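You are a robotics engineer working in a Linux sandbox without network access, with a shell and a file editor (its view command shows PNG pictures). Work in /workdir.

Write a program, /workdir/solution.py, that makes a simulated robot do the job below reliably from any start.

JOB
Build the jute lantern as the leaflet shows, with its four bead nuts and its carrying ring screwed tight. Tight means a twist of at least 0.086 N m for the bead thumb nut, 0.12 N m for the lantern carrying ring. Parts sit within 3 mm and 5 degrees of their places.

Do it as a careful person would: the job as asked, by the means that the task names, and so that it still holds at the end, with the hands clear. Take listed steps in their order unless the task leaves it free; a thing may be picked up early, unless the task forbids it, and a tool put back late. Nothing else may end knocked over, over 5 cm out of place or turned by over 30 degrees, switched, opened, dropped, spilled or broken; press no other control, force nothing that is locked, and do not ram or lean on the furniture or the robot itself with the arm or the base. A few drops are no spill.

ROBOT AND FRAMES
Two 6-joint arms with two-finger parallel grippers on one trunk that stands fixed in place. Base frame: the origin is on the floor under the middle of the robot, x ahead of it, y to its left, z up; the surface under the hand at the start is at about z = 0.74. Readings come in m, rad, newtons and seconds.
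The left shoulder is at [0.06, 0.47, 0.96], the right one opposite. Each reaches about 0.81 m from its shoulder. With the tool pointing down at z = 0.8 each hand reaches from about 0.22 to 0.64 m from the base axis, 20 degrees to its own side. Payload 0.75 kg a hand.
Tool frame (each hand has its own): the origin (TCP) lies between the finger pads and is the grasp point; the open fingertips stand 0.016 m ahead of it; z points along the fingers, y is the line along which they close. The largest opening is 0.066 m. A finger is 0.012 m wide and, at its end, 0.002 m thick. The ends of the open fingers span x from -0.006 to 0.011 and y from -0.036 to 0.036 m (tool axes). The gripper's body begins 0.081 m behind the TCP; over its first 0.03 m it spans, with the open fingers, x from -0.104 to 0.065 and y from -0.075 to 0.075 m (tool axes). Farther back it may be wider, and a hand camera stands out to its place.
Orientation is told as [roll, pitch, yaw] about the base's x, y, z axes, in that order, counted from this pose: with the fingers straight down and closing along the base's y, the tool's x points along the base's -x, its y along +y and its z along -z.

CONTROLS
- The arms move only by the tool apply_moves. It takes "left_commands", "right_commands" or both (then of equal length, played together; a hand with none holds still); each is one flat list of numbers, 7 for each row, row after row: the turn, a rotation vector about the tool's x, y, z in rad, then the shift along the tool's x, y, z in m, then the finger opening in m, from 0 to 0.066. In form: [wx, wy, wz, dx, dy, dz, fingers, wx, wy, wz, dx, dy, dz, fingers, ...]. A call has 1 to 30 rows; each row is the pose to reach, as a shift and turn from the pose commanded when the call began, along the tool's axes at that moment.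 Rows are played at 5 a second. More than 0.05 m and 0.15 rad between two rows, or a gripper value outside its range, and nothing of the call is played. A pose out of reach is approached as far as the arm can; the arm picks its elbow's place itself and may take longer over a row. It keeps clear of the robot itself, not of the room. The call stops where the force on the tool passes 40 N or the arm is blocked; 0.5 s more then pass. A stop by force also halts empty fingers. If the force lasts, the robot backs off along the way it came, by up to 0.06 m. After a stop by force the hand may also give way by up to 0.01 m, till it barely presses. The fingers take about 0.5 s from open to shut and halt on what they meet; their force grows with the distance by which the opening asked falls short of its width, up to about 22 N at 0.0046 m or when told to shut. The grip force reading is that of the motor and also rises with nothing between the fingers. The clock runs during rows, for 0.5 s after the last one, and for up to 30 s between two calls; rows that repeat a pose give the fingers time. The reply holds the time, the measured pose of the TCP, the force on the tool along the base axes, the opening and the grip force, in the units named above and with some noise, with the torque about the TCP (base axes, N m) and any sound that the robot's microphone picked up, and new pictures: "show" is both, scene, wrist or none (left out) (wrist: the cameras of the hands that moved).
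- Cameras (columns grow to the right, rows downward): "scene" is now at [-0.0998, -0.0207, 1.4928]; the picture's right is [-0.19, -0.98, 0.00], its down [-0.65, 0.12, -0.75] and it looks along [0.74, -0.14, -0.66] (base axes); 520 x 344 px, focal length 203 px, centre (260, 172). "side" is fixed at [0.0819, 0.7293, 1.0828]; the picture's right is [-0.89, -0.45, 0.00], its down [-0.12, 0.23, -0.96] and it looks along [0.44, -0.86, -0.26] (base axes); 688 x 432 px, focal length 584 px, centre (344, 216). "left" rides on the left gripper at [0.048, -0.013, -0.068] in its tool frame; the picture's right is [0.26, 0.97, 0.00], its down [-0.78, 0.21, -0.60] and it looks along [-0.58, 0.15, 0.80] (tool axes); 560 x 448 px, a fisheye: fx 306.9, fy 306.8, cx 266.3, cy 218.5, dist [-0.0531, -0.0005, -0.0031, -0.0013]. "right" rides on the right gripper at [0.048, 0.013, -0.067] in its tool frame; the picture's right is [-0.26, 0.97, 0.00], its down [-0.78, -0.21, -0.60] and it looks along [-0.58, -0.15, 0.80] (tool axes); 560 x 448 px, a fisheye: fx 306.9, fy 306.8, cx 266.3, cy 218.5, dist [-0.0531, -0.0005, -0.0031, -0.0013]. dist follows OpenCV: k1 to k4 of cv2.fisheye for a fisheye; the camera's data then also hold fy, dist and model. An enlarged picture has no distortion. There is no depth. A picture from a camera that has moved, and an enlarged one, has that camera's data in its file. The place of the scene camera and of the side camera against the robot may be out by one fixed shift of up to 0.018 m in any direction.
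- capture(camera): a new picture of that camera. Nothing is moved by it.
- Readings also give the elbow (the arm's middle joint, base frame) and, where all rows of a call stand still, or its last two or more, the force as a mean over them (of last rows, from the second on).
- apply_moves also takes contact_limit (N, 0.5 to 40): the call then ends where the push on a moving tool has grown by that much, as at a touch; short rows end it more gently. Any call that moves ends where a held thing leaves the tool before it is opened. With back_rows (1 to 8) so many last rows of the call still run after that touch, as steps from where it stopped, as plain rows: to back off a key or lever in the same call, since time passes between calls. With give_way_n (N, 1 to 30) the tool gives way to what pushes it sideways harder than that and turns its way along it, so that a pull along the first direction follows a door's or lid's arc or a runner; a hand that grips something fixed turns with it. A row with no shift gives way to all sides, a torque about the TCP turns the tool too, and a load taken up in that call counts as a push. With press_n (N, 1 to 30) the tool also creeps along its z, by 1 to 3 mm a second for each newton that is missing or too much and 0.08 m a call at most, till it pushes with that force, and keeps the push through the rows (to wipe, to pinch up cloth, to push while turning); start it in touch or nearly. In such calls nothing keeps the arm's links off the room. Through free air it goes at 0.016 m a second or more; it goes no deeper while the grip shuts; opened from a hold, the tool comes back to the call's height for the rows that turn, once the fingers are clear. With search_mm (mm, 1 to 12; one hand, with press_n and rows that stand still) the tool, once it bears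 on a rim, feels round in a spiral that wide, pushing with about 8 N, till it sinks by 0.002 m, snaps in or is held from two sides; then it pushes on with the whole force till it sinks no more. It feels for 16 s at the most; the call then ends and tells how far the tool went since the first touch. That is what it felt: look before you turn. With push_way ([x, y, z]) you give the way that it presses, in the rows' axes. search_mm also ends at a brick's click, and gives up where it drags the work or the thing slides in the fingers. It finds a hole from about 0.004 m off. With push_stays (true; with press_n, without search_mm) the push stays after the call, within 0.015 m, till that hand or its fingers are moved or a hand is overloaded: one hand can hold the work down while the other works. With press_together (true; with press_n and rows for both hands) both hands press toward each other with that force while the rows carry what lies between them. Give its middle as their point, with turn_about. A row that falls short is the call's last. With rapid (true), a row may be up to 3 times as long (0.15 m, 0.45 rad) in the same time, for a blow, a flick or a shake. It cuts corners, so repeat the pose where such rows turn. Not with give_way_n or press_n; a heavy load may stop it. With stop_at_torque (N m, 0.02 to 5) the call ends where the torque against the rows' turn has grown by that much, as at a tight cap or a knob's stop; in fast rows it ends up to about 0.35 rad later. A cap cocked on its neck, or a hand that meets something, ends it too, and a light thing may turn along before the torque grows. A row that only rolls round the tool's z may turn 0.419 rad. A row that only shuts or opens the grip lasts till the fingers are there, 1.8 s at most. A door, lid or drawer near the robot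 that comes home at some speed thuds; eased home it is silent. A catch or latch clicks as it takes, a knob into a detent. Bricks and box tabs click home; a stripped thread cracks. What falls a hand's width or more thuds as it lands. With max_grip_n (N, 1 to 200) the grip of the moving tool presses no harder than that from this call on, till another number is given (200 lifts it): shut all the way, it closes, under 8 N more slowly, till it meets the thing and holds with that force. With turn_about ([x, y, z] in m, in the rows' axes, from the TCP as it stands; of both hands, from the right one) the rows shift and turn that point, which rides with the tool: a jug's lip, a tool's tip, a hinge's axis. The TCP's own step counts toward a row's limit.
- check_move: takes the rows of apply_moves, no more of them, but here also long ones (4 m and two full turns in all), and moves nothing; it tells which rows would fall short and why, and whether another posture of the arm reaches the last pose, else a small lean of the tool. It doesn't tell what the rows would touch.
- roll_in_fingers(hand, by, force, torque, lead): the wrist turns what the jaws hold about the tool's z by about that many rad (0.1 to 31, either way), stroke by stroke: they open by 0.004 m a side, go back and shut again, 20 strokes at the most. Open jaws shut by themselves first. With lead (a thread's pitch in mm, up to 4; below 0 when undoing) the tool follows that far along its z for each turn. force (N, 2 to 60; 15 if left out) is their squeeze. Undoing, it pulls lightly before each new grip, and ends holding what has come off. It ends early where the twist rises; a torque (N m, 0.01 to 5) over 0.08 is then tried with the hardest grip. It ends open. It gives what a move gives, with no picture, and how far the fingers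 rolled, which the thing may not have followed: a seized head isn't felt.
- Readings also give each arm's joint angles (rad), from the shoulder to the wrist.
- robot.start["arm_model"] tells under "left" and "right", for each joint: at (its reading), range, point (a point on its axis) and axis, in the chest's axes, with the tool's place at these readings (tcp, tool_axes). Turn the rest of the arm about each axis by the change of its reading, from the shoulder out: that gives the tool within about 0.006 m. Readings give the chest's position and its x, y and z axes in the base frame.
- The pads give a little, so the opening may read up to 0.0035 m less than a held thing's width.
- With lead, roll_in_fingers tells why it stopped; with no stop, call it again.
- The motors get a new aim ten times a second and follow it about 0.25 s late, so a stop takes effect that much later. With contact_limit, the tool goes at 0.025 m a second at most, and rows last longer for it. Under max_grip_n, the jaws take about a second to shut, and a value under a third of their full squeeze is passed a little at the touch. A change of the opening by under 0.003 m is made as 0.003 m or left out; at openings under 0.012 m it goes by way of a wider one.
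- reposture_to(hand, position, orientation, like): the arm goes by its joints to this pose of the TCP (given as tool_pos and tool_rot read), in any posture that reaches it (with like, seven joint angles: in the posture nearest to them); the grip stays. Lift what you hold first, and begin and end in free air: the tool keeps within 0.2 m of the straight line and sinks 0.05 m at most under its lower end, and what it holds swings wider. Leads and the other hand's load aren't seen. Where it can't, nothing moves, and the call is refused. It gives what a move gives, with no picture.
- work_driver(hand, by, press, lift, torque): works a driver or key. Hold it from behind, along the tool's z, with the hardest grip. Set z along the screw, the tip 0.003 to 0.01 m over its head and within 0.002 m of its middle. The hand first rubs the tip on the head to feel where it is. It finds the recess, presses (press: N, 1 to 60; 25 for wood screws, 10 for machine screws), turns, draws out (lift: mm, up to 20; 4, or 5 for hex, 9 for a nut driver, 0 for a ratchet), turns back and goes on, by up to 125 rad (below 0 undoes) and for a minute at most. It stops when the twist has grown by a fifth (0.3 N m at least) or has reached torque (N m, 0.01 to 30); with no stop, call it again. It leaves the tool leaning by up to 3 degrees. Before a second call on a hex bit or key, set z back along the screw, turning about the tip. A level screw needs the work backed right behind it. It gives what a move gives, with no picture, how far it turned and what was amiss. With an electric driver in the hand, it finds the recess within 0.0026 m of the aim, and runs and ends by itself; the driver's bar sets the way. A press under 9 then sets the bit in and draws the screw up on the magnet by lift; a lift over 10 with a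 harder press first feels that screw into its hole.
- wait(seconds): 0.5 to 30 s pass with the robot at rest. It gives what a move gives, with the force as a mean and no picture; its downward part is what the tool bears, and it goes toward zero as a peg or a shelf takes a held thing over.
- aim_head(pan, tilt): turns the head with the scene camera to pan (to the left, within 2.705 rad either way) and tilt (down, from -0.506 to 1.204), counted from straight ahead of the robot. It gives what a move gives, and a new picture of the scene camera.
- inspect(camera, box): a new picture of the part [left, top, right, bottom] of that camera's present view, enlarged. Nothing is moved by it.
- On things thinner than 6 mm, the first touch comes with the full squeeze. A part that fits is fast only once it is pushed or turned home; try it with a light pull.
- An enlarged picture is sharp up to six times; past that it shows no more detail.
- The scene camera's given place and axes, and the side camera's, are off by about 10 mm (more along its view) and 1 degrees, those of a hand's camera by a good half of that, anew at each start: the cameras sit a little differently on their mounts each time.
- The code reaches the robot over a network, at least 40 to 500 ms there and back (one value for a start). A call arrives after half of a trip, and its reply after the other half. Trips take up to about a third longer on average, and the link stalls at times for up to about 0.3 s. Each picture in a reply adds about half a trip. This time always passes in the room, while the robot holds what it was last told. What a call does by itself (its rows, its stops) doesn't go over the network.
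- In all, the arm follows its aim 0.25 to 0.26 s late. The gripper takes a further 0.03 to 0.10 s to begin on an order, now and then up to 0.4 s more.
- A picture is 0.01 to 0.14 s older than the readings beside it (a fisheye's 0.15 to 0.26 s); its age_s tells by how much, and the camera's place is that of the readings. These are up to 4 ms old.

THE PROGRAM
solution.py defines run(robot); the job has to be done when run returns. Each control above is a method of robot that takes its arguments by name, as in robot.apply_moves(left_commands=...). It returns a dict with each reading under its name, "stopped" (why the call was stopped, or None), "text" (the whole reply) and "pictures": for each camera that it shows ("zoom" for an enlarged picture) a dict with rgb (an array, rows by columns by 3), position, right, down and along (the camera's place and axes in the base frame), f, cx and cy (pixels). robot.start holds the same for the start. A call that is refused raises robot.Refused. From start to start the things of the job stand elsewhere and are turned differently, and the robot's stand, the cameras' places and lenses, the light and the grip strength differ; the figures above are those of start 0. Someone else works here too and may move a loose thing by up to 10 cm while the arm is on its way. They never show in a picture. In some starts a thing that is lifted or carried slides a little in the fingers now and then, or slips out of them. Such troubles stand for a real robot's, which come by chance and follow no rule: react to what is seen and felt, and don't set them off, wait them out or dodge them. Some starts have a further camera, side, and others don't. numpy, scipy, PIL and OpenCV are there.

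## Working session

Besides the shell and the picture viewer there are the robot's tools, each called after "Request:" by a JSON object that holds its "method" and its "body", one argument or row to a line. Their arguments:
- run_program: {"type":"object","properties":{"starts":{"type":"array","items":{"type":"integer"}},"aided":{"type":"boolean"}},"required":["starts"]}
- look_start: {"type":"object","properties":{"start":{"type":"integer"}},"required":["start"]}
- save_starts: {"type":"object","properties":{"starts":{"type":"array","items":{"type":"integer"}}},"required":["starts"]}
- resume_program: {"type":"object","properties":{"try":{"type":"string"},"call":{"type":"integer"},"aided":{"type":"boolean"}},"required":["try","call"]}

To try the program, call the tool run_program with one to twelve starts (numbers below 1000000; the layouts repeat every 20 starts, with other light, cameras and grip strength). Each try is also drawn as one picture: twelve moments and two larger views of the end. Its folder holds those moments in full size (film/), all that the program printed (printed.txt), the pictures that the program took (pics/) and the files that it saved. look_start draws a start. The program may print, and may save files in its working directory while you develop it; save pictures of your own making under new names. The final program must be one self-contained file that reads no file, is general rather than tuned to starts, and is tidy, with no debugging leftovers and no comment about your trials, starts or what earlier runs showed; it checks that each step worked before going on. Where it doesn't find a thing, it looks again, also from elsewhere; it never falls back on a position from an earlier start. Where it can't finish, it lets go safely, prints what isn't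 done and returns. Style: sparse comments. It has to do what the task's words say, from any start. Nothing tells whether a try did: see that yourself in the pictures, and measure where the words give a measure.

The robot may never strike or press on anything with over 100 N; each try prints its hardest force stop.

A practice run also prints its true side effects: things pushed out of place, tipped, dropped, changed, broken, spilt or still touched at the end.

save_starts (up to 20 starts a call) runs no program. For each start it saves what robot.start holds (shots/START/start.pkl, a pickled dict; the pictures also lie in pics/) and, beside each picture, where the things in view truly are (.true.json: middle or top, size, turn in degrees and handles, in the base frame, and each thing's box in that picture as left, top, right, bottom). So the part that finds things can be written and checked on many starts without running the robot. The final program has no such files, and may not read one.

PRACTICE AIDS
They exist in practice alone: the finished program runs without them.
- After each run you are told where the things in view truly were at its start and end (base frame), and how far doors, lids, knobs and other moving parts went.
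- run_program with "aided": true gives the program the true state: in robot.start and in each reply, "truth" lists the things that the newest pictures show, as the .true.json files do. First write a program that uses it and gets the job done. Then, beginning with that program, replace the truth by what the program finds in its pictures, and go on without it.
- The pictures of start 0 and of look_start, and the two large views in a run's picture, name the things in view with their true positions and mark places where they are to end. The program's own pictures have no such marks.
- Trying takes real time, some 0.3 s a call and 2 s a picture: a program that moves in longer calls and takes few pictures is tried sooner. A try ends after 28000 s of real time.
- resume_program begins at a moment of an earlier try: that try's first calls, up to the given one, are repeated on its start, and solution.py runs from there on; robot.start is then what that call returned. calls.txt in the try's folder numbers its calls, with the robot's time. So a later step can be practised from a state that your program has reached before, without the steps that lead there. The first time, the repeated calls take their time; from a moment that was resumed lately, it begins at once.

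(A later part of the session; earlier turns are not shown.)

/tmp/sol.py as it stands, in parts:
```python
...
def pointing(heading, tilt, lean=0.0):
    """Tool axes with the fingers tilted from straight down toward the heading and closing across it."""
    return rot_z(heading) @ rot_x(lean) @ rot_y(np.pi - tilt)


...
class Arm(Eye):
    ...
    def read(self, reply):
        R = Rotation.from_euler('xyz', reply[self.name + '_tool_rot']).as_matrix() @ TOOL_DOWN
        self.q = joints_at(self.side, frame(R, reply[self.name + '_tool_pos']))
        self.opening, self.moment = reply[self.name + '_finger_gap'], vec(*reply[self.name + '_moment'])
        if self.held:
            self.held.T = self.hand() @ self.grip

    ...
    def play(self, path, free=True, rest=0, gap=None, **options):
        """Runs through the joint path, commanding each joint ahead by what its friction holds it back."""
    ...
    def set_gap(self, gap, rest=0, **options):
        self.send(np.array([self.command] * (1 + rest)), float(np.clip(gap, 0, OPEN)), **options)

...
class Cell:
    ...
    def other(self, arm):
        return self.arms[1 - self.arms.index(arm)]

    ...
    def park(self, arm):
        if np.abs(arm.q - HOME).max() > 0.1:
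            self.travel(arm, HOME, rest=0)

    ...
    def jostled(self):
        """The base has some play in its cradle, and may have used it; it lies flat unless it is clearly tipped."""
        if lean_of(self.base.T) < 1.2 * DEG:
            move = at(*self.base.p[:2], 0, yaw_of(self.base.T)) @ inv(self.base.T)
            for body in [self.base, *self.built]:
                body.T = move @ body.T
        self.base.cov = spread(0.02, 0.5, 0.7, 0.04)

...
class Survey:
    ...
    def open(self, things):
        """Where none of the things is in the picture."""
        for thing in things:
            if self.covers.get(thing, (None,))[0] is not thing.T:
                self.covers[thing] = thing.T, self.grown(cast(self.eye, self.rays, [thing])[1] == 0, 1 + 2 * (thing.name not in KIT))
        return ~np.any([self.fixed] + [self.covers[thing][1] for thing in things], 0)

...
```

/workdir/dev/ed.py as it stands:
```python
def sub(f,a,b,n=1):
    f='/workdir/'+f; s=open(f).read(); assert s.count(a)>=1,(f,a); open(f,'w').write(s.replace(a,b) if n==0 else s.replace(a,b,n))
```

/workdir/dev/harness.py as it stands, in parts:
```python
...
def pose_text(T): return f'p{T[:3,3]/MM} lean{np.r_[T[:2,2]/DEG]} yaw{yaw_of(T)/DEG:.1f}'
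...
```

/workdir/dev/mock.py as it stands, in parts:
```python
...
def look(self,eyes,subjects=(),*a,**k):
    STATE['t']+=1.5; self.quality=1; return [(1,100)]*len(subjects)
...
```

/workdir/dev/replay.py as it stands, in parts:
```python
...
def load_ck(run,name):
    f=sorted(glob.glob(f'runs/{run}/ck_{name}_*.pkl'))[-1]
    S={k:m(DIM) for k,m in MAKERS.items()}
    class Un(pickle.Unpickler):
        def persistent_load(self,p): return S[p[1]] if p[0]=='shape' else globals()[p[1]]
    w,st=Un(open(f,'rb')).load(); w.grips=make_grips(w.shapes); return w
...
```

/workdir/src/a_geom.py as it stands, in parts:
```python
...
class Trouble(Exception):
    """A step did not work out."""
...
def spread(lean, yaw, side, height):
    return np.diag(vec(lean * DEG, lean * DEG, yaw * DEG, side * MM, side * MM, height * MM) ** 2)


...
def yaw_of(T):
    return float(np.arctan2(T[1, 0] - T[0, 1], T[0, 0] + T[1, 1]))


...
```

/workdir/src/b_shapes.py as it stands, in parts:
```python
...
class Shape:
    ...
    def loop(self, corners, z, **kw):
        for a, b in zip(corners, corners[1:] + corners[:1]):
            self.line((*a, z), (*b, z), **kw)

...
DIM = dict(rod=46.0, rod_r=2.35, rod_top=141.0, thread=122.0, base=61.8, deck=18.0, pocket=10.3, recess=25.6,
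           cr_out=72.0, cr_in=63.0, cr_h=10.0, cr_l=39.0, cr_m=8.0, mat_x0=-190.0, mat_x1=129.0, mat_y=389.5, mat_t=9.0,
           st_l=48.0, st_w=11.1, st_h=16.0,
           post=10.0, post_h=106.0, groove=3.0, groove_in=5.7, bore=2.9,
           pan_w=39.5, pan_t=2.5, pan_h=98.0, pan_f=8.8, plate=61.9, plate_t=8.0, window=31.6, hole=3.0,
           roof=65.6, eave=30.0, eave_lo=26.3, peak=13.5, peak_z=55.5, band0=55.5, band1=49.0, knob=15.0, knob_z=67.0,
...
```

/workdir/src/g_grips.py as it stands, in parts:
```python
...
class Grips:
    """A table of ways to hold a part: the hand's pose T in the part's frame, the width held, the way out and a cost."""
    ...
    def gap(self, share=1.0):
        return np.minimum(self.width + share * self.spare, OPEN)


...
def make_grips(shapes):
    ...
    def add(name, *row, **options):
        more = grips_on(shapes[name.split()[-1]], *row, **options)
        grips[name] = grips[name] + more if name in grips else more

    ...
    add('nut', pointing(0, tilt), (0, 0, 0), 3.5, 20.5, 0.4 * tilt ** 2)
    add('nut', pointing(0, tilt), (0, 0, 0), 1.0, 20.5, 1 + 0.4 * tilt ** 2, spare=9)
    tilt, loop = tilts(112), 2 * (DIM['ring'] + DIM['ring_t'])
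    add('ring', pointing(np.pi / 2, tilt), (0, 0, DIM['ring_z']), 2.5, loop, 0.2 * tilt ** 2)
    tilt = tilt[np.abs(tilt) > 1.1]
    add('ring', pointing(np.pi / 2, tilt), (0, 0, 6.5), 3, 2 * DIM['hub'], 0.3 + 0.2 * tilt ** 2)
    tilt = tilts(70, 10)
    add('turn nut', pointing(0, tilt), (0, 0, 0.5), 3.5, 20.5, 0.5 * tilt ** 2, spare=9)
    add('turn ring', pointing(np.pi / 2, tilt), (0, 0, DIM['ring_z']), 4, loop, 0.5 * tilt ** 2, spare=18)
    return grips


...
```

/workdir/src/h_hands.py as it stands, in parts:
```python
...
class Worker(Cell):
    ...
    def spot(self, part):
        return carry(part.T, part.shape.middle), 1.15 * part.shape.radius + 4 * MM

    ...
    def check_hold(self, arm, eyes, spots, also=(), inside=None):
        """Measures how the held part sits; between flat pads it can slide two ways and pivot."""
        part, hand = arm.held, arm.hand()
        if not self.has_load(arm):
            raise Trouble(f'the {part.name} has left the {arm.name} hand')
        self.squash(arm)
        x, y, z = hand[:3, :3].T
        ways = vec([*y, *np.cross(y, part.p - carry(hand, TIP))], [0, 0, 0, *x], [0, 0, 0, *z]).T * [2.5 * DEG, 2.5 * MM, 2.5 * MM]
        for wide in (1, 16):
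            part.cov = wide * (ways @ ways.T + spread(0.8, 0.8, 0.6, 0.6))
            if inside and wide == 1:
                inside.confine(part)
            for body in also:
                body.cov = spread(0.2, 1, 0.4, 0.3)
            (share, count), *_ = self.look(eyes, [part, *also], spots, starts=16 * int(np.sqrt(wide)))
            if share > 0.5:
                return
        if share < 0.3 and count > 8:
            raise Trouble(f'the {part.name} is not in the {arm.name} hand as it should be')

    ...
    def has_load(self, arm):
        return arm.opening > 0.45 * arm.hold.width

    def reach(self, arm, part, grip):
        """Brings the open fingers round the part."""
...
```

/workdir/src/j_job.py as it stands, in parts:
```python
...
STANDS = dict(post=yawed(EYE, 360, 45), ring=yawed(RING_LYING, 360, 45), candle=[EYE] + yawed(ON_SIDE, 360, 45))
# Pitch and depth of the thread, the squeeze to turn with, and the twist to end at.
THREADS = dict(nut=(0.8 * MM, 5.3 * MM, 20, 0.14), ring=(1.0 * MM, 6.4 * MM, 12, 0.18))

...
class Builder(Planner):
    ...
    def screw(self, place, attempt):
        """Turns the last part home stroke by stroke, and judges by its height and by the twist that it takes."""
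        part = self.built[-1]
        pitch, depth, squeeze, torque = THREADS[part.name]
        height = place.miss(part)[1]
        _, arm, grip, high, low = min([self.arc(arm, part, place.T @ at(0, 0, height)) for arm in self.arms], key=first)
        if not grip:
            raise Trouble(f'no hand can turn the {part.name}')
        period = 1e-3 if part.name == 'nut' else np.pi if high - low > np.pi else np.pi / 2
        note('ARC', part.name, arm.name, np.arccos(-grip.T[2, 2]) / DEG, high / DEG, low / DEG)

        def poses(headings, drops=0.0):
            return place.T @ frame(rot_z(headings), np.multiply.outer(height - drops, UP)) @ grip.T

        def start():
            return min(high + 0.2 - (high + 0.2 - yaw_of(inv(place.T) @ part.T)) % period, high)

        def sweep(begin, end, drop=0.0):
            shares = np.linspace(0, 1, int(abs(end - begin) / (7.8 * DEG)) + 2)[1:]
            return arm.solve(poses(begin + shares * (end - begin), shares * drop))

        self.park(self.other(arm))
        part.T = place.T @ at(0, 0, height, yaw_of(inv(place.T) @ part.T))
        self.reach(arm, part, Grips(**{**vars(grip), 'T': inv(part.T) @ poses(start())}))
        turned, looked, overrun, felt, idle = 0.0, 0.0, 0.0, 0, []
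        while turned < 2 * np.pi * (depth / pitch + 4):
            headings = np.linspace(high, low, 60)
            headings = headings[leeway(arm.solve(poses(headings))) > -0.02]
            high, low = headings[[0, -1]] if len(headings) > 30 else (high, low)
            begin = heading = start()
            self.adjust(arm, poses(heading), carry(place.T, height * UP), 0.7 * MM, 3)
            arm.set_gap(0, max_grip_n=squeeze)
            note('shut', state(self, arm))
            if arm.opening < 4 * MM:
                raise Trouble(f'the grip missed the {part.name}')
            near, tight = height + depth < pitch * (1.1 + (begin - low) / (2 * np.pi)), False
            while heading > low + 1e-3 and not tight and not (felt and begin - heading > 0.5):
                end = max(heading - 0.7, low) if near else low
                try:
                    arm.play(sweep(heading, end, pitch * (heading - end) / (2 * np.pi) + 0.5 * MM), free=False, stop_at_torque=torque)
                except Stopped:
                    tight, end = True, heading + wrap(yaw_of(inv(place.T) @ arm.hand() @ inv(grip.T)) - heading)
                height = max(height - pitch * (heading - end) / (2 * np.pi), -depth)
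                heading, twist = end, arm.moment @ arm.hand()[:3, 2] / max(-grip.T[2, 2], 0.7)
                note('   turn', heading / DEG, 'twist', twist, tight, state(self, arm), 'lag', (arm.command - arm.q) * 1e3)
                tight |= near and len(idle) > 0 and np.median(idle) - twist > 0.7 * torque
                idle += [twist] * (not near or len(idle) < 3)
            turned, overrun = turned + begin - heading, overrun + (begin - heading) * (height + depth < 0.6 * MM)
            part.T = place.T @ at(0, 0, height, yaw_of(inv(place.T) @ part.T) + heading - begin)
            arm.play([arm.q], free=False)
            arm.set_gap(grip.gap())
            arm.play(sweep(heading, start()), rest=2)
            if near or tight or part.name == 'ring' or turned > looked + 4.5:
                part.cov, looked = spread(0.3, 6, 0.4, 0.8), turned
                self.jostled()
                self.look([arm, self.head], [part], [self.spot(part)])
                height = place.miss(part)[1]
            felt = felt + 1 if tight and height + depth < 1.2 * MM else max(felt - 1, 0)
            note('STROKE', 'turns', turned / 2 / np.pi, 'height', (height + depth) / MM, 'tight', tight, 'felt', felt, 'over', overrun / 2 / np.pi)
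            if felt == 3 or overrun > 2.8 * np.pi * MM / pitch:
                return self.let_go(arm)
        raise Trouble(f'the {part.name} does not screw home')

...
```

```bash
cd /workdir && cat src/b_shapes.py | sed -n 1,60p; grep -n "def make_ring" -A22 src/b_shapes.py; cat dev/mock.py; cat dev/replay.py; cat dev/plan1.py
```

```text
# ---------------------------------------------------------------- shapes (given in mm)

# Log brightness, red-green and yellow-blue of each surface, and how far its hue may stray.
COLOURS = dict(unknown=(0, 0, 0, 9), mat=(-0.45, -0.5, -0.27, 0.22), table=(-0.4, 0.29, 0.29, 0.18),
               wood=(0.1, 0.14, 0.4, 0.2), burnt=(-0.9, 0.2, 0.35, 0.3), walnut=(-0.7, 0.26, 0.18, 0.22),
               hollow=(-1.5, 0.15, 0.12, 0.3), pocket=(-0.3, 0.16, 0.46, 0.22), paper=(0.0, 0.03, 0.2, 0.45),
               jute=(-0.05, 0.16, 0.27, 0.22), red=(-0.6, 0.95, 0.5, 0.4), brass=(-0.3, 0.1, 0.7, 0.5),
               wax=(0.4, 0.02, 0.08, 0.2), steel=(0, 0, 0, 9), robot=(-1.3, 0.0, 0.0, 0.2), bore=(-2.0, 0.6, 0.35, 0.7),
               cord=(-0.35, 0.26, 0.38, 0.22))
PAINT = {name: i for i, name in enumerate(COLOURS)}
PALETTE = np.array(list(COLOURS.values()), float)


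def packed(low, high, radius):
    """Spheres (x, y, z, r) that line a box."""
    inset = np.minimum(0.7 * radius, (vec(*high) - low) / 2)
    axes = [np.linspace(a, b, int(np.ceil((b - a) / (1.3 * radius))) + 1) for a, b in zip(low + inset, high - inset)]
    return vec(*[(*p, radius) for p in itertools.product(*axes) if any(x in (a[0], a[-1]) for x, a in zip(p, axes))])


class Shape:
    """Convex solids, for hiding and for clearance, and the outline samples that pictures are matched to."""

    def __init__(self, step=1.5):
        self.step = step
        self.solids, self.rows, self.bead, self.rim_only = [], [], None, False

    def solid(self, corners, paint, side=None, hard=True):
        corners = np.array(corners, float) * MM
        planes = np.unique(ConvexHull(corners).equations.round(7), axis=0)
        paints = np.where(np.abs(planes[:, 2]) < 0.3, PAINT[side or paint], PAINT[paint])
        middle = (corners.min(0) + corners.max(0)) / 2
        self.solids.append((planes, paints, middle, norm(corners - middle, axis=1).max(), hard, corners))

    def block(self, low, high, paint, side=None, edges=True, hard=True, R=EYE):
        corners = np.array(list(itertools.product(*zip(low, high))), float) @ R.T
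        self.solid(corners, paint, side, hard)
        for i, j in itertools.combinations(range(8), 2):
            if edges and i ^ j in (1, 2, 4):
                self.line(corners[i], corners[j])

    def drum(self, radius, low, high, paint, centre=(0, 0), top=None, sides=20, hard=True, side=None):
        ring = circle(sides) * (1 + 1 / np.cos(np.pi / sides)) / 2
        self.solid(np.r_[ring * radius + [*centre, low], ring * (top or radius) + [*centre, high]], paint, side, hard)

    def samples(self, points, tangents, length, radius, weight):
        for r in ([radius, -radius] if radius else [0]):
            n = len(points)
            self.rows.append(np.c_[points * MM, tangents, np.full((n, 3), [length * MM, r * MM, weight])])

    def line(self, a, b, radius=0.0, weight=1.0, trim=0.8):
        a, b = vec(*a), vec(*b)
        length = norm(b - a)
        n = max(int(length / self.step + 0.013), 2)
        t = (trim + (np.arange(n)[:, None] + 0.5) / n * (length - 2 * trim)) / length
        self.samples(a + (b - a) * t, np.tile((b - a) / length, (n, 1)), length / n, radius, weight)

    def loop(self, corners, z, **kw):
        for a, b in zip(corners, corners[1:] + corners[:1]):
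281:def make_ring(d):
282-    """Stands on its hub; the loop lies in its x-z plane."""
283-    s = Shape()
284-    s.drum(d['hub'], 0, d['hub_h'], 'walnut')
285-    s.line((0, 0, 0), (0, 0, d['hub_h']), d['hub'], weight=1.5)
286-    for z in (0, d['hub_h']):
287-        s.round(d['hub'], (0, 0, z), weight=1.5)
288-    R, centre = rot_x(np.pi / 2), vec(0, 0, d['ring_z'])
289-    s.round(d['ring'], centre, d['ring_t'], weight=0.7, R=R)
290-    spokes, section = circle(12) @ R.T, circle(6) * d['ring_t'] * 1.08
291-    rims = [centre + np.outer(d['ring'] + section[:, 0], spoke) + np.outer(section[:, 1], R[:, 2]) for spoke in spokes]
292-    for k in range(12):
293-        s.solid(np.r_[rims[k - 1], rims[k]], 'cord')
294-    return s.finish(centre)
295-
296-
297-MAKERS = dict(bench=make_bench, base=make_base, socket=make_socket, candle=make_candle, post=make_post,
298-              panel=make_panel, plate=make_plate, nut=make_nut, roof=make_roof, ring=make_ring)
299-
300-
301-def make_leaflet():
302-    """The room that the leaning leaflet takes up behind the middle of its lower edge."""
303-    s = Shape()
"""Kinematic dry run of the whole job: python3 dev/mock.py [-v] [-kinds] layouts"""
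exec(open('/workdir/dev/harness.py').read())
VERB='-v' in sys.argv
RINGS={1:(-140,-374,-7,-51),5:(-63,-352,-13,-54),6:(-188,-287,49,-27),7:(-145,-289,-31,-46),8:(-69,-411,-9,56),11:(128,-436,-3,57),13:(-71,-278,-13,-54),14:(39,-359,-2,56),15:(-112,-392,-57,-3),9:(30,-345,-2,56)}
OUT=[]
def note(*a):
    if VERB and a[0] not in('insert','shut','   turn','STROKE','grip'): log(*a)
    if a[0]=='PLAN': OUT.append(f'{a[3]and a[3][:3]}{a[4]and a[4][0].upper()}{a[2]:.1f}')
    if a[0]=='TROUBLE': OUT.append(f'!!{a[1]}')
    if a[0]=='ARC': OUT.append(f'arc{a[2][0].upper()}{a[4]-a[5]:.0f}@{a[3]:.0f}')
state=lambda *a:''
class Fake:
    class Refused(Exception): pass
    def __init__(s,n): s.start=pickle.load(open(f'/workdir/shots/{n%20}/start.pkl','rb')); s.T={}; s.gap=dict(left=OPEN,right=OPEN); s.low=1
    def reply(s,stopped=None):
        r=dict(stopped=stopped)
        for k,T in s.T.items(): r.update({k+'_tool_pos':T[:3,3],k+'_tool_rot':Rotation.from_matrix(T[:3,:3]@TOOL_DOWN).as_euler('xyz'),k+'_finger_gap':s.gap[k],k+'_moment':[0,0,0]})
        return r
    def reposture_to(s,hand,position,orientation,like):
        s.T[hand]=frame(Rotation.from_euler('xyz',orientation).as_matrix()@TOOL_DOWN,position); return s.reply()
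    def apply_moves(s,left_commands=None,right_commands=None,**o):
        k='left' if left_commands else 'right'; rows=np.reshape(left_commands or right_commands,(-1,7)); arm=[a for a in s.w.arms if a.name==k][0]
        assert len(rows)<=30 and rows[:,6].min()>=0 and rows[:,6].max()<=OPEN+1e-9
        P=s.T[k]@frame(turn(rows[:,:3]),rows[:,3:6]); STATE['t']+=.2*len(rows)+.9; STATE['calls']+=1
        if 'stop_at_torque' in o and s.place.miss(s.w.built[-1])[1]+THREADS[s.place.kind][1]<1e-5: return s.reply('stopped; now the measured')
        s.T[k]=P[-1]; s.gap[k]=max(rows[-1,6],arm.hold.width-MM if arm.hold else 0)
        q=joints_at(arm.side,P); skip=[p for p in s.w.parts if arm.hold and norm(carry(p.T,p.shape.middle)-arm.hand()[:3,3])<.07 and p.name==s.place.kind]
        s.low=min(s.low,clearance(arm.hull(q,np.maximum(rows[:,6],s.gap[k])),s.w.obstacles(arm,skip),.01).min())
        return s.reply()
Arm.trail=lambda self,q,way:np.zeros(6)
def look(self,eyes,subjects=(),*a,**k):
    STATE['t']+=1.5; self.quality=1; return [(1,100)]*len(subjects)
Cell.look=look
Finder.scan=lambda self:[self.park(a) for a in self.arms]
Finder.survey=lambda *a:None
def examine(self,part):
    self.views=[]; self.peer(*self.spot(part),[part]); return part
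Finder.examine=examine
_insert=Worker.insert
def insert(self,arm,place,goal):
    part=arm.held; _insert(self,arm,place,goal); part.T=place.T@place.turn_of(part); arm.take(part)
Worker.insert=insert
Survey.bare=lambda s,p,t:np.ones(len(p),bool)
def setup(n):
    R=Fake(n); w=Builder(R); R.w=w; w.stand_at(at(*-trueB(n))); w.parts=true_parts(w,n); w.overviews=[Survey.__new__(Survey)]
    for p in w.parts:
        if p.name!='panel': p.label=None
    x,y,a,b=RINGS.get(n%20) or list(RINGS.values())[n%10]; Rr=rot_z(np.arctan2(b,a)+np.pi/2)@RING_LYING; sh=w.shapes['ring']
    w.parts.append(Body('ring',resting(sh,Rr,vec(x,y,0)*MM+Rr@sh.middle),sh))
    for a in w.arms: a.sync(HOME)
    return w,R
if __name__=='__main__':
  only=[a[2:] for a in sys.argv if a.startswith('--')]
  for n in [int(a) for a in sys.argv[1:] if a.isdigit()]:
    w,R=setup(n); t0=time.process_time(); STATE['t']=0; line=[]
    for place in w.places():
        R.place=place; OUT.clear(); R.low=1; t=STATE['t']
        try:
            if only and place.kind not in only: raise Trouble('skip')
            w.persist=lambda step,place:step(place,1)
            w.fit_in(place)
        except Trouble as e:
            if str(e)!='skip': OUT.append(f'FAIL({e})')
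            for a in w.arms:
                a.held=a.hold=None; a.sync(HOME)
            if not w.built or w.built[-1].name!=place.kind or norm(w.built[-1].p-place.T[:3,3])>.02:
                c=w.candidates(place); p=min(c,key=lambda p:norm(p.p-place.T[:3,3])); p.T=shifted(place.T,-UP*THREADS.get(place.kind,[0,0])[1]); w.built.append(p)
        if OUT: line.append(f"{place.kind[:3]}: {' '.join(o for i,o in enumerate(OUT) if not i or o!=OUT[i-1])}"+(f' low{R.low/MM:.1f}' if R.low<.5*MM else '')+(f" {STATE['t']-t:.0f}s" if STATE['t']-t>200 else ''))
    print(n,f"{STATE['t']:.0f}s cpu{time.process_time()-t0:.0f} |",' | '.join(line),flush=True)
import os,sys
os.chdir('/workdir')
exec(open('/workdir/dev/harness.py').read())
import json
from PIL import Image
def pics_of(run):
    calls=[l.split() for l in open(f'runs/{run}/calls.txt') if l[0].isdigit()]
    ns=[int(c[0]) for c in calls if c[-1] in('capture','inspect','aim_head')]
    fs=sorted([f for f in glob.glob(f'runs/{run}/pics/*.png') if not os.path.basename(f).startswith('000')],key=lambda f:int(os.path.basename(f).split('_')[0]))
    ns=ns[len(ns)-len(fs):] if len(fs)<len(ns) else ns
    return dict(zip(ns,fs))
def load_pic(f):
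    d=json.load(open(f[:-4]+'.json')); d['rgb']=np.array(Image.open(f).convert('RGB')); return d
def load_ck(run,name):
    f=sorted(glob.glob(f'runs/{run}/ck_{name}_*.pkl'))[-1]
    S={k:m(DIM) for k,m in MAKERS.items()}
    class Un(pickle.Unpickler):
        def persistent_load(self,p): return S[p[1]] if p[0]=='shape' else globals()[p[1]]
    w,st=Un(open(f,'rb')).load(); w.grips=make_grips(w.shapes); return w
def set_arm(arm,pic):
    arm.q=joints_at(arm.side,given_pose(pic)@inv(arm.given_mount))
exec(open('/workdir/dev/lib.py').read())
def true_parts(cell,n):
    B=trueB(n); P=[]
    for t in truth(n):
        c=np.array(t['centre'])-B; y=t['yaw']*DEG; nm=t['name']; R=rot_z(y)@rot_y(t['tilt']*DEG)
        kind=[k for k in('post','panel','plate','roof','socket','candle','nut') if k in nm][0]
        h=dict(post=53,panel=49,plate=4,roof=38.5,socket=9,candle=28.5,nut=0)[kind]*MM
        if kind=='panel': R=EYE
        b=Body(kind,frame(R,c-R[:,2]*h),cell.shapes[kind],spread(.5,2,1.5,1)); b.label=nm.split()[0]; P.append(b)
    return P
def mock(n):
    class R: start=pickle.load(open(f'/workdir/shots/{n}/start.pkl','rb'))
    c=Cell(R); c.stand_at(at(*-trueB(n))); c.parts=true_parts(c,n)
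    for a in c.arms: a.q=HOME
    return c
if __name__=='__main__':
  G=make_grips()
  for n in map(int,sys.argv[1:]):
    c=mock(n); P=lambda k:[p for p in c.parts if p.name==k]; print('layout',n,trueB(n)[:2])
    steps=[(P('socket')[0],at(0,0,.013),TURNS['socket'],.02),(P('candle')[0],at(0,0,.016),TURNS['candle'],.025)]
    po=P('post')
    for k,p in ((0,po[2]),(3,po[0]),(1,po[3]),(2,po[1])): steps.append((p,at(CORNERS[k][0]*.046,CORNERS[k][1]*.046,.013,np.pi+k*np.pi/2),spins(1),.135))
    pa=P('panel'); f=lambda l,s:[p for p in pa if p.label==l and p.p[1]*s>0][0]
    for p,T in ((f('rosette',-1),at(.046,0,.018)),(f('rosette',1),at(-.046,0,.018)),(f('lattice',1),at(0,.046,.018,np.pi/2)),(f('lattice',-1),at(0,-.046,.018,np.pi/2))): steps.append((p,T,spins(2),.105))
    steps.append((P('plate')[0],at(0,0,.119),spins(4),.026))
    for (i,j),p in zip(CORNERS,P('nut')): steps.append((p,at(i*.046,j*.046,.1345),TURNS['nut'],.02))
    steps.append((P('roof')[0],at(0,0,.119),TURNS['roof'],.04))
    for p,Y,S,rise in steps:
        t=time.time(); g=G[p.name]; out=[]
        def d(s,j,k):
            T=s.poses[k]@g.T[j]; z=T[:3,2]; return f'[h{np.arctan2(T[0,1]*-1,T[1,1])/DEG:.0f} t{np.arccos(-z[2])/DEG:.0f} r{s.room[k,j]/MM:.1f}]'
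        for a in c.arms:
            W=c.obstacles(a,[p],False)
            s1=Stage(a,g,p.T@TURNS[p.name],.03,W); s2=Stage(a,g,Y@S,rise,W,.5)
            cost,j,k=cheapest(s1,s2)
            if j is not None: out.append(f'{a.name[0].upper()} {cost:.1f} w{g.width[j]/MM:.0f} {d(s1,j,k[0])}{d(s2,j,k[1])}')
            else:
                r=[cheapest(s) for s in(s1,s2)]
                out.append(a.name[0]+' '+' '.join('-' if j is None else f'({cost:.1f} w{g.width[j]/MM:.0f}{d(s,j,k[0])})' for s,(cost,j,k) in zip((s1,s2),r)))
        print(f'{p.name:7}',(p.p[:2]/MM).round(),(Y[:2,3]/MM).round(),' | '.join(out),f'{time.time()-t:.1f}s')
        p.T=Y
```

```bash
cd /workdir && cat dev/ed.py && python3 - <<'EOF'
exec(open('/workdir/dev/ed.py').read())
sub('src/g_grips.py',"""    add('turn ring', pointing(np.pi / 2, tilt), (0, 0, DIM['ring_z']), 4, loop, 0.5 * tilt ** 2, spare=18)
""","""    add('turn ring', pointing(0, tilt), (0, 0, DIM['ring_z']), 4, 2 * DIM['ring_t'], 0.5 * tilt ** 2, spare=loop + 13)
""")
sub('src/j_job.py',"""# Pitch and depth of the thread, the squeeze to turn with, and the twist to end at.
THREADS = dict(nut=(0.8 * MM, 5.3 * MM, 20, 0.14), ring=(1.0 * MM, 6.4 * MM, 12, 0.18))""",
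"""# Pitch and depth of the thread, the squeeze to turn with, the twist to end at, and the step between readings of the twist.
THREADS = dict(nut=(0.8 * MM, 5.3 * MM, 20, 0.14, 0.7), ring=(1.0 * MM, 6.0 * MM, 12, 0.22, 0.35))""")
sub('src/j_job.py',"pitch, depth, squeeze, torque = THREADS","pitch, depth, squeeze, torque, step = THREADS")
sub('src/j_job.py',"""        period = 1e-3 if part.name == 'nut' else np.pi if high - low > np.pi else np.pi / 2
""","")
sub('src/j_job.py',"""            return min(high + 0.2 - (high + 0.2 - yaw_of(inv(place.T) @ part.T)) % period, high)
""","""            \"\"\"The ring is held across its loop, and closing jaws turn it on where the arm cannot go back far enough.\"\"\"
            last = max(high, low + np.pi) + 0.2
            return high if part.name == 'nut' else min(last - (last - yaw_of(inv(place.T) @ part.T)) % np.pi, high)
""")
sub('src/j_job.py',"""        self.park(self.other(arm))
        part.T = place.T @ at(0, 0, height, yaw_of(inv(place.T) @ part.T))
        self.reach(arm, part, Grips(**{**vars(grip), 'T': inv(part.T) @ poses(start())}))
""","""        def wind_back(now):
            if abs(start() - now) > 0.1:
                arm.play(sweep(now, start()), rest=2)
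            return start()

        self.park(self.other(arm))
        part.T = place.T @ at(0, 0, height, yaw_of(inv(place.T) @ part.T))
        heading = start()
        self.reach(arm, part, Grips(**{**vars(grip), 'T': inv(part.T) @ poses(heading)}))
""")
sub('src/j_job.py',"            begin = heading = start()\n","            begin = heading = wind_back(heading)\n")
sub('src/j_job.py',"            if arm.opening < 4 * MM:\n","            if not self.has_load(arm):\n")
sub('src/j_job.py',"end = max(heading - 0.7, low) if near else low","end = max(heading - step, low) if near else low")
sub('src/j_job.py',"""            part.T = place.T @ at(0, 0, height, yaw_of(inv(place.T) @ part.T) + heading - begin)
            arm.play([arm.q], free=False)
            arm.set_gap(grip.gap())
            arm.play(sweep(heading, start()), rest=2)
            if near or tight or part.name == 'ring' or turned > looked + 4.5:
                part.cov, looked = spread(0.3, 6, 0.4, 0.8), turned
                self.jostled()
                self.look([arm, self.head], [part], [self.spot(part)])
""","""            part.T, askew = place.T @ at(0, 0, height, heading), arm.opening > grip.width + 2 * MM
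            arm.play([arm.q], free=False)
            arm.set_gap(grip.gap())
            heading = wind_back(heading)
            if near or tight or askew or turned > looked + 4.5:
                part.cov, looked = spread(0.3, 25 if askew else 6, 0.4, 0.8), turned
                self.jostled()
                self.look([arm, self.head], [part], [self.spot(part)], starts=48 if askew else 12)
""")
EOF
grep -n "ring" src/b_shapes.py | head -5; nproc; (for l in "0 1 2 3 4" "5 6 7 8 9" "10 11 12 13 14" "15 16 17 18 19"; do python3 dev/mock.py --ring $l & done; wait) 2>&1 | sort -n
```

```text
def sub(f,a,b,n=1):
    f='/workdir/'+f; s=open(f).read(); assert s.count(a)>=1,(f,a); open(f,'w').write(s.replace(a,b) if n==0 else s.replace(a,b,n))
44:        ring = circle(sides) * (1 + 1 / np.cos(np.pi / sides)) / 2
45:        self.solid(np.r_[ring * radius + [*centre, low], ring * (top or radius) + [*centre, high]], paint, side, hard)
68:        ring = circle(n)
69:        self.samples(ring * radius @ R.T + centre, np.cross(UP, ring) @ R.T, 2 * np.pi * radius / n, tube, weight)
105:            ring = circle(48) @ shortest_turn(UP, view).T
2
0 370s cpu2 | rin: picR0.4 insR0.2 arcR120@40 370s
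1 403s cpu2 | rin: picR0.3 insR0.2 arcR92@40 403s
2 405s cpu2 | rin: picR0.8 insR0.8 arcR92@40 405s
3 348s cpu2 | rin: picR0.8 insR0.7 arcR216@0 348s
4 368s cpu3 | rin: picR0.8 insR0.7 arcR160@10 368s
5 342s cpu3 | rin: picR0.8 insR0.7 arcR160@20 342s
6 370s cpu2 | rin: picR0.8 insR0.7 arcR136@30 370s
7 348s cpu2 | rin: picR0.8 insR0.7 arcR216@0 348s
8 384s cpu3 | rin: picR0.8 insR0.7 arcR120@40 384s
9 341s cpu4 | rin: picR0.8 insR0.7 arcR160@20 341s
10 348s cpu1 | rin: picR0.4 insR0.2 arcR216@0 348s
11 348s cpu3 | rin: picR0.8 insR0.7 arcR216@0 348s
12 371s cpu2 | rin: picR0.8 insR0.7 arcR120@40 371s
13 342s cpu3 | rin: picR0.8 insR0.7 arcR160@20 342s
14 373s cpu2 | rin: picR1.3 insR0.7 arcR136@30 373s
15 371s cpu2 | rin: picR1.6 insR1.4 arcR120@40 371s
16 377s cpu2 | rin: picR0.8 insR0.7 arcR128@30 377s
17 376s cpu3 | rin: picR1.3 insR0.8 arcL124@40 376s
18 358s cpu3 | rin: picR1.5 insR1.2 arcR216@0 358s
19 341s cpu3 | rin: picR0.8 insR0.7 arcR160@20 341s
```

```bash
cd /workdir && python3 - <<'EOF'
exec(open('/workdir/dev/ed.py').read())
sub('src/g_grips.py',"""    add('turn ring', pointing(0, tilt), (0, 0, DIM['ring_z']), 4, 2 * DIM['ring_t'], 0.5 * tilt ** 2, spare=loop + 13)
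""","""    add('turn ring', pointing(np.pi / 2, tilt), (0, 0, DIM['ring_z']), 4, loop, 0.5 * tilt ** 2, spare=18)
""")
sub('src/j_job.py',"ring=(1.0 * MM, 6.0 * MM, 12, 0.22, 0.35)","ring=(1.0 * MM, 6.0 * MM, 18, 0.22, 0.2)")
sub('src/j_job.py',"""            \"\"\"The ring is held across its loop, and closing jaws turn it on where the arm cannot go back far enough.\"\"\"
            last = max(high, low + np.pi) + 0.2
            return high if part.name == 'nut' else min(last - (last - yaw_of(inv(place.T) @ part.T)) % np.pi, high)
""","""            \"\"\"A nut can be held at any heading, the ring along or across its loop.\"\"\"
            lag = (high + 0.2 - yaw_of(inv(place.T) @ part.T)) % (np.pi / 2) - 0.2
            return high - max(lag, 0) * (part.name == 'ring')
""")
sub('src/j_job.py',"""            if not self.has_load(arm):
                raise Trouble(f'the grip missed the {part.name}')
            near, tight = height + depth < pitch * (1.1 + (begin - low) / (2 * np.pi)), False
""","""            if arm.opening < 2.5 * MM:
                raise Trouble(f'the grip missed the {part.name}')
            near, tight, width = height + depth < pitch * (1.0 + (begin - low) / (2 * np.pi)), False, arm.opening
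""")
sub('src/j_job.py',"""                tight |= near and len(idle) > 0 and np.median(idle) - twist > 0.7 * torque
""","""                tight |= abs(arm.opening - width) > 2 * MM or near and len(idle) > 0 and np.median(idle) - twist > 0.7 * torque
""")
sub('src/j_job.py',"""            part.T, askew = place.T @ at(0, 0, height, heading), arm.opening > grip.width + 2 * MM
""","""            part.T = place.T @ at(0, 0, height, yaw_of(inv(place.T) @ part.T) + heading - begin)
""")
sub('src/j_job.py',"""            if near or tight or askew or turned > looked + 4.5:
                part.cov, looked = spread(0.3, 25 if askew else 6, 0.4, 0.8), turned
                self.jostled()
                self.look([arm, self.head], [part], [self.spot(part)], starts=48 if askew else 12)
""","""            if near or tight or part.name == 'ring' or turned > looked + 4.5:
                part.cov, looked = spread(0.3, 18 if tight else 6, 0.4, 0.8), turned
                self.jostled()
                self.look([arm, self.head], [part], [self.spot(part)], starts=48 if tight else 12)
""")
EOF
sed -n '/def screw/,/def recover/p' src/j_job.py; (for l in "0 1 3 4 6" "8 14 16 17 18"; do python3 dev/mock.py --ring --nut $l & done; wait) 2>&1 | sort -n
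```

```text
    def screw(self, place, attempt):
        """Turns the last part home stroke by stroke, and judges by its height and by the twist that it takes."""
        part = self.built[-1]
        pitch, depth, squeeze, torque, step = THREADS[part.name]
        height = place.miss(part)[1]
        _, arm, grip, high, low = min([self.arc(arm, part, place.T @ at(0, 0, height)) for arm in self.arms], key=first)
        if not grip:
            raise Trouble(f'no hand can turn the {part.name}')
        note('ARC', part.name, arm.name, np.arccos(-grip.T[2, 2]) / DEG, high / DEG, low / DEG)

        def poses(headings, drops=0.0):
            return place.T @ frame(rot_z(headings), np.multiply.outer(height - drops, UP)) @ grip.T

        def start():
            """A nut can be held at any heading, the ring along or across its loop."""
            lag = (high + 0.2 - yaw_of(inv(place.T) @ part.T)) % (np.pi / 2) - 0.2
            return high - max(lag, 0) * (part.name == 'ring')

        def sweep(begin, end, drop=0.0):
            shares = np.linspace(0, 1, int(abs(end - begin) / (7.8 * DEG)) + 2)[1:]
            return arm.solve(poses(begin + shares * (end - begin), shares * drop))

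        def wind_back(now):
            if abs(start() - now) > 0.1:
                arm.play(sweep(now, start()), rest=2)
            return start()

        self.park(self.other(arm))
        part.T = place.T @ at(0, 0, height, yaw_of(inv(place.T) @ part.T))
        heading = start()
        self.reach(arm, part, Grips(**{**vars(grip), 'T': inv(part.T) @ poses(heading)}))
        turned, looked, overrun, felt, idle = 0.0, 0.0, 0.0, 0, []
        while turned < 2 * np.pi * (depth / pitch + 4):
            headings = np.linspace(high, low, 60)
            headings = headings[leeway(arm.solve(poses(headings))) > -0.02]
            high, low = headings[[0, -1]] if len(headings) > 30 else (high, low)
            begin = heading = wind_back(heading)
            self.adjust(arm, poses(heading), carry(place.T, height * UP), 0.7 * MM, 3)
            arm.set_gap(0, max_grip_n=squeeze)
            note('shut', state(self, arm))
            if arm.opening < 2.5 * MM:
                raise Trouble(f'the grip missed the {part.name}')
            near, tight, width = height + depth < pitch * (1.0 + (begin - low) / (2 * np.pi)), False, arm.opening
            while heading > low + 1e-3 and not tight and not (felt and begin - heading > 0.5):
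                end = max(heading - step, low) if near else low
                try:
                    arm.play(sweep(heading, end, pitch * (heading - end) / (2 * np.pi) + 0.5 * MM), free=False, stop_at_torque=torque)
                except Stopped:
                    tight, end = True, heading + wrap(yaw_of(inv(place.T) @ arm.hand() @ inv(grip.T)) - heading)
                height = max(height - pitch * (heading - end) / (2 * np.pi), -depth)
                heading, twist = end, arm.moment @ arm.hand()[:3, 2] / max(-grip.T[2, 2], 0.7)
                note('   turn', heading / DEG, 'twist', twist, tight, state(self, arm), 'lag', (arm.command - arm.q) * 1e3)
                tight |= abs(arm.opening - width) > 2 * MM or near and len(idle) > 0 and np.median(idle) - twist > 0.7 * torque
                idle += [twist] * (not near or len(idle) < 3)
            turned, overrun = turned + begin - heading, overrun + (begin - heading) * (height + depth < 0.6 * MM)
            part.T = place.T @ at(0, 0, height, yaw_of(inv(place.T) @ part.T) + heading - begin)
            arm.play([arm.q], free=False)
            arm.set_gap(grip.gap())
            heading = wind_back(heading)
            if near or tight or part.name == 'ring' or turned > looked + 4.5:
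                part.cov, looked = spread(0.3, 18 if tight else 6, 0.4, 0.8), turned
                self.jostled()
                self.look([arm, self.head], [part], [self.spot(part)], starts=48 if tight else 12)
                height = place.miss(part)[1]
            felt = felt + 1 if tight and height + depth < 1.2 * MM else max(felt - 1, 0)
            note('STROKE', 'turns', turned / 2 / np.pi, 'height', (height + depth) / MM, 'tight', tight, 'felt', felt, 'over', overrun / 2 / np.pi)
            if felt == 3 or overrun > 2.8 * np.pi * MM / pitch:
                return self.let_go(arm)
        raise Trouble(f'the {part.name} does not screw home')

    def recover(self, place):
0 2002s cpu16 | nut: picR1.0 insR0.3 arcR84@40 431s | nut: picR1.1 insR0.2 arcR132@30 391s | nut: picL1.0 insL0.1 arcR132@30 390s | nut: picR0.6 insR0.1 arcR216@0 343s | rin: picR0.4 insR0.2 arcR124@40 447s
1 2273s cpu20 | nut: picL1.4 insL0.4 arcL40@40 641s | nut: picR1.6 insR0.2 arcR100@40 409s | nut: picL1.4 insL0.3 arcL112@40 413s | nut: picR2.5 insR1.7 arcR160@20 359s | rin: picR0.3 insR0.2 arcR92@40 451s
3 1734s cpu16 | nut: picR0.8 insR0.1 arcR160@20 347s | nut: picR0.6 insR0.1 arcR216@0 351s | nut: picR0.6 insR0.1 arcR212@0 340s | nut: picR0.6 insR0.1 arcR212@0 335s | rin: picR0.8 insR0.7 arcR212@0 360s
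4 1831s cpu12 | nut: picR1.0 insR0.1 arcR140@30 377s | nut: picR0.6 insR0.1 arcR212@0 343s | nut: picR0.6 insR0.1 arcR216@0 332s | nut: picR0.6 insR0.1 arcR216@0 335s | rin: picR0.8 insR0.7 arcR156@10 445s
6 1926s cpu23 | nut: picR1.3 insR0.2 arcR116@40 384s | nut: picR0.8 insR0.1 arcR156@20 379s | nut: picL1.6 insL0.2 arcR164@10 369s | nut: picR2.7 insR1.9 arcR216@0 354s | rin: picR0.8 insR0.7 arcR136@30 440s
8 2020s cpu17 | nut: picR1.0 insR0.3 arcR80@40 451s | nut: picR1.3 insR0.1 arcR116@30 392s | nut: picR1.1 insR0.2 arcR136@30 382s | nut: picR0.9 insR0.1 arcR216@0 351s | rin: picR0.8 insR0.7 arcR116@40 443s
14 1919s cpu20 | nut: picR0.8 insR0.2 arcR116@40 377s | nut: picR0.8 insR0.1 arcR156@20 375s | nut: picR0.8 insR0.1 arcR164@10 360s | nut: picR2.8 insR2.0 arcR216@0 364s | rin: picR1.3 insR0.7 arcR136@30 443s
16 1952s cpu19 | nut: picR0.8 insR0.2 arcR108@40 403s | nut: picR1.0 insR0.1 arcR144@30 373s | nut: picR1.2 insR0.1 arcR160@10 375s | nut: picR2.0 insR1.2 arcR216@0 357s | rin: picR0.8 insR0.7 arcR128@30 443s
17 1875s cpu13 | nut: picL1.0 insL0.1 arcL144@30 355s | nut: picR1.1 insR0.2 arcR136@30 384s | nut: picL0.8 insL0.1 arcL212@0 363s | nut: picR0.6 insR0.1 arcR216@0 332s | rin: picR1.3 insR0.8 arcL128@40 441s
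18 1734s cpu13 | nut: picR0.8 insR0.1 arcR176@10 345s | nut: picR0.6 insR0.1 arcR216@0 345s | nut: picR0.6 insR0.1 arcR212@0 341s | nut: picR0.6 insR0.1 arcR212@0 332s | rin: picR1.5 insR1.2 arcR212@0 371s
```

```bash
cd /workdir && grep -vE "^\[[0-9 s]*\] look|^\[[0-9 s]*\]     " runs/017_start75/log.txt | cut -c1-200 | tail -42; ls runs/017_start75/*.pkl; cat > /tmp/r15.py <<'EOF'
exec(open('/workdir/dev/replay.py').read())
w=load_ck('017_start75','1')
print('leaflet',pose_text(w.leaflet.T)); 
for p in w.parts: print(p.name,pose_text(p.T),p.shown)
print('trunk',pose_text(w.trunk.T))
EOF
python3 /tmp/r15.py; sed -n '/def make_leaflet/,/^def make_blocks/p' src/b_shapes.py
```

```text
[161 278s] GONE candle [ 154.63 -294.91    9.3 ] 0.98 1.00
[162 278s] FOUND candle 0.68 0.52 0.99 p[ 155.22 -294.53    8.6 ] lean[56.95 -6.04] yaw84.0
[162 278s] EXAMINED candle p[ 154.68 -294.94    9.18] lean[56.95 -5.94] yaw84.1
[162 278s] PLAN candle inf None None
[162 278s] TROUBLE Trouble('no hand can bring the candle to its place')
[171 297s] GONE candle [ 154.68 -294.94    9.18] 0.98 1.00
[172 297s] FOUND candle 0.68 0.53 0.98 p[ 155.07 -294.58    8.58] lean[56.96 -5.99] yaw84.0
[172 297s] EXAMINED candle p[ 154.56 -294.98    9.17] lean[56.97 -5.82] yaw84.2
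[172 297s] PLAN candle inf None None
[172 297s] TROUBLE Trouble('no hand can bring the candle to its place')
[181 316s] GONE candle [ 154.56 -294.98    9.17] 0.99 1.00
[182 316s] FOUND candle 0.68 0.52 0.99 p[ 155.12 -294.54    8.46] lean[56.96 -6.  ] yaw84.0
[182 316s] EXAMINED candle p[ 154.58 -294.95    9.19] lean[56.96 -5.87] yaw84.2
[182 316s] PLAN candle inf None None
[182 316s] TROUBLE Trouble('no hand can bring the candle to its place')
[191 335s] GONE candle [ 154.58 -294.95    9.19] 0.99 1.00
[192 335s] FOUND candle 0.68 0.53 0.99 p[ 155.12 -294.39    8.48] lean[56.96 -5.97] yaw84.1
[192 335s] EXAMINED candle p[ 154.51 -294.91    9.18] lean[56.96 -5.83] yaw84.2
[192 335s] PLAN candle inf None None
[192 335s] TROUBLE Trouble('no hand can bring the candle to its place')
[201 352s] GONE candle [ 154.51 -294.91    9.18] 0.99 1.00
[202 352s] FOUND candle 0.68 0.53 0.99 p[ 155.2  -294.65    8.6 ] lean[56.95 -6.09] yaw83.9
[202 352s] EXAMINED candle p[ 154.76 -295.05    9.08] lean[56.96 -5.9 ] yaw84.1
[202 352s] PLAN candle inf None None
[202 352s] TROUBLE Trouble('no hand can bring the candle to its place')
Traceback (most recent call last):
  File "<string>", line 60, in run
  File "solution.py", line 11, in go
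    log('STEP',n,place.kind); w.fit_in(place); checkpoint(w,str(n+1))
                              ~~~~~~~~^^^^^^^
  File "/workdir/src/j_job.py", line 308, in fit_in
    self.persist(self.put, place)
    ~~~~~~~~~~~~^^^^^^^^^^^^^^^^^
  File "/workdir/src/j_job.py", line 295, in persist
    raise last
  File "/workdir/src/j_job.py", line 287, in persist
    return step(place, attempt)
  File "/workdir/src/j_job.py", line 186, in put
    arm = self.fetch(place, attempt % 2 == 0)
  File "/workdir/src/j_job.py", line 174, in fetch
    raise Trouble(f'no hand can bring the {part.name} to its place')
<run_path>.Trouble: no hand can bring the candle to its place
runs/017_start75/ck_0_71_94.3.pkl
runs/017_start75/ck_1_141_231.2.pkl
runs/017_start75/servo.pkl
leaflet p[191.28 -33.34   0.  ] lean[0. 0.] yaw2.0
panel p[-20.47 334.72   1.93] lean[0.13 0.12] yaw-0.3 0.6431924882629108
panel p[ -20.28 -335.07    1.96] lean[0.03 0.01] yaw0.1 0.645
panel p[ 79.98 335.04   1.97] lean[0.03 0.02] yaw-0.1 0.7106598984771574
panel p[  79.6  -334.96    1.96] lean[ 0.13 -0.06] yaw0.3 0.7074468085106383
plate p[ 35.48 190.32   7.73] lean[ 0.37 -0.06] yaw0.1 0.8125
roof p[  23.75 -166.32   -0.11] lean[-0.06  0.02] yaw75.0 1.0
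post p[-130.12 -200.2     0.  ] lean[-0.1   0.05] yaw-180.0 0.9130434782608695
post p[-130.04 -135.21    0.  ] lean[-0.15  0.05] yaw89.7 0.9069767441860465
post p[-130.05  135.15    0.09] lean[-0.14 -0.12] yaw-178.9 0.8846153846153846
post p[-129.96  200.39   -0.01] lean[-0.13 -0.19] yaw91.1 0.9058823529411765
candle p[ 154.93 -297.19    9.21] lean[57.22 -2.45] yaw87.4 1.0
nut p[-170.92  183.11    7.5 ] lean[-1.9  -1.34] yaw0.0 1.0
nut p[-175.19   66.04    7.82] lean[-1.27 -0.57] yaw0.0 1.0
nut p[-185.85  -56.11    7.42] lean[-1.53 -0.38] yaw0.0 1.0
nut p[-197.99 -128.07    0.46] lean[-33.25  -1.08] yaw-59.9 1.0
ring p[-146.42 -391.81    4.73] lean[ 44.9  -21.86] yaw74.2 1.0
socket p[ 0.   -1.04 12.02] lean[ 0. -0.] yaw5.8 1.0
trunk p[-506.05   54.94 -724.1 ] lean[-0.03 -0.16] yaw-0.3
def make_leaflet():
    """The room that the leaning leaflet takes up behind the middle of its lower edge."""
    s = Shape()
    s.solid([(x, y, z) for y in (-222, 222) for x, z in ((-10, -9), (220, -9), (220, 250), (65, 250))], 'unknown')
    return s.finish()


FINGER_BOXES = [((-27, 5, -58), (27, 28, -34)), ((-20, 5, -73), (20, 28, -58))]


def palm_boxes(side):
    return [((-22, -75, -97), (22, 75, -70), 9), ((-40, -25, -125), (22, 25, -97), 11),
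            ((22, side * 14.5 - 11, -100), (65, side * 14.5 + 11, -80), 8), ((44, side * 14.5 - 10, -80), (64, side * 14.5 + 10, -66), 6),
            ((-107, -24, -129), (-40, 24, -81), 14), ((-28, -28, -220), (28, 28, -125), 22)]


def finger_section(back, side):
    x0, x1, y0, y1 = -1.05 - 0.347 * back, 8.8 + 0.204 * back, 0.095 * back, 1.6 + 0.436 * back
    return vec(*[(x, side * y, 16 - back) for x, y in ((x0, y0), (x1, y0), (x1, y1), (x0, y1))])


def make_finger(side):
    """Its origin is where the tool point lies when the fingers are shut."""
    s = Shape()
    s.rim_only = True
    tip = finger_section(0, side)
    s.solid(np.r_[tip, finger_section(50, side)], 'robot')
    for k in range(4):
        s.line(tip[k], finger_section(36, side)[k], trim=0.01)
        s.line(tip[k], tip[k - 1], trim=0.2)
    for low, high in FINGER_BOXES:
        s.block(vec(*low) * [1, side, 1], vec(*high) * [1, side, 1], 'robot', edges=False)
    return s.finish()


def make_blocks(boxes):
```

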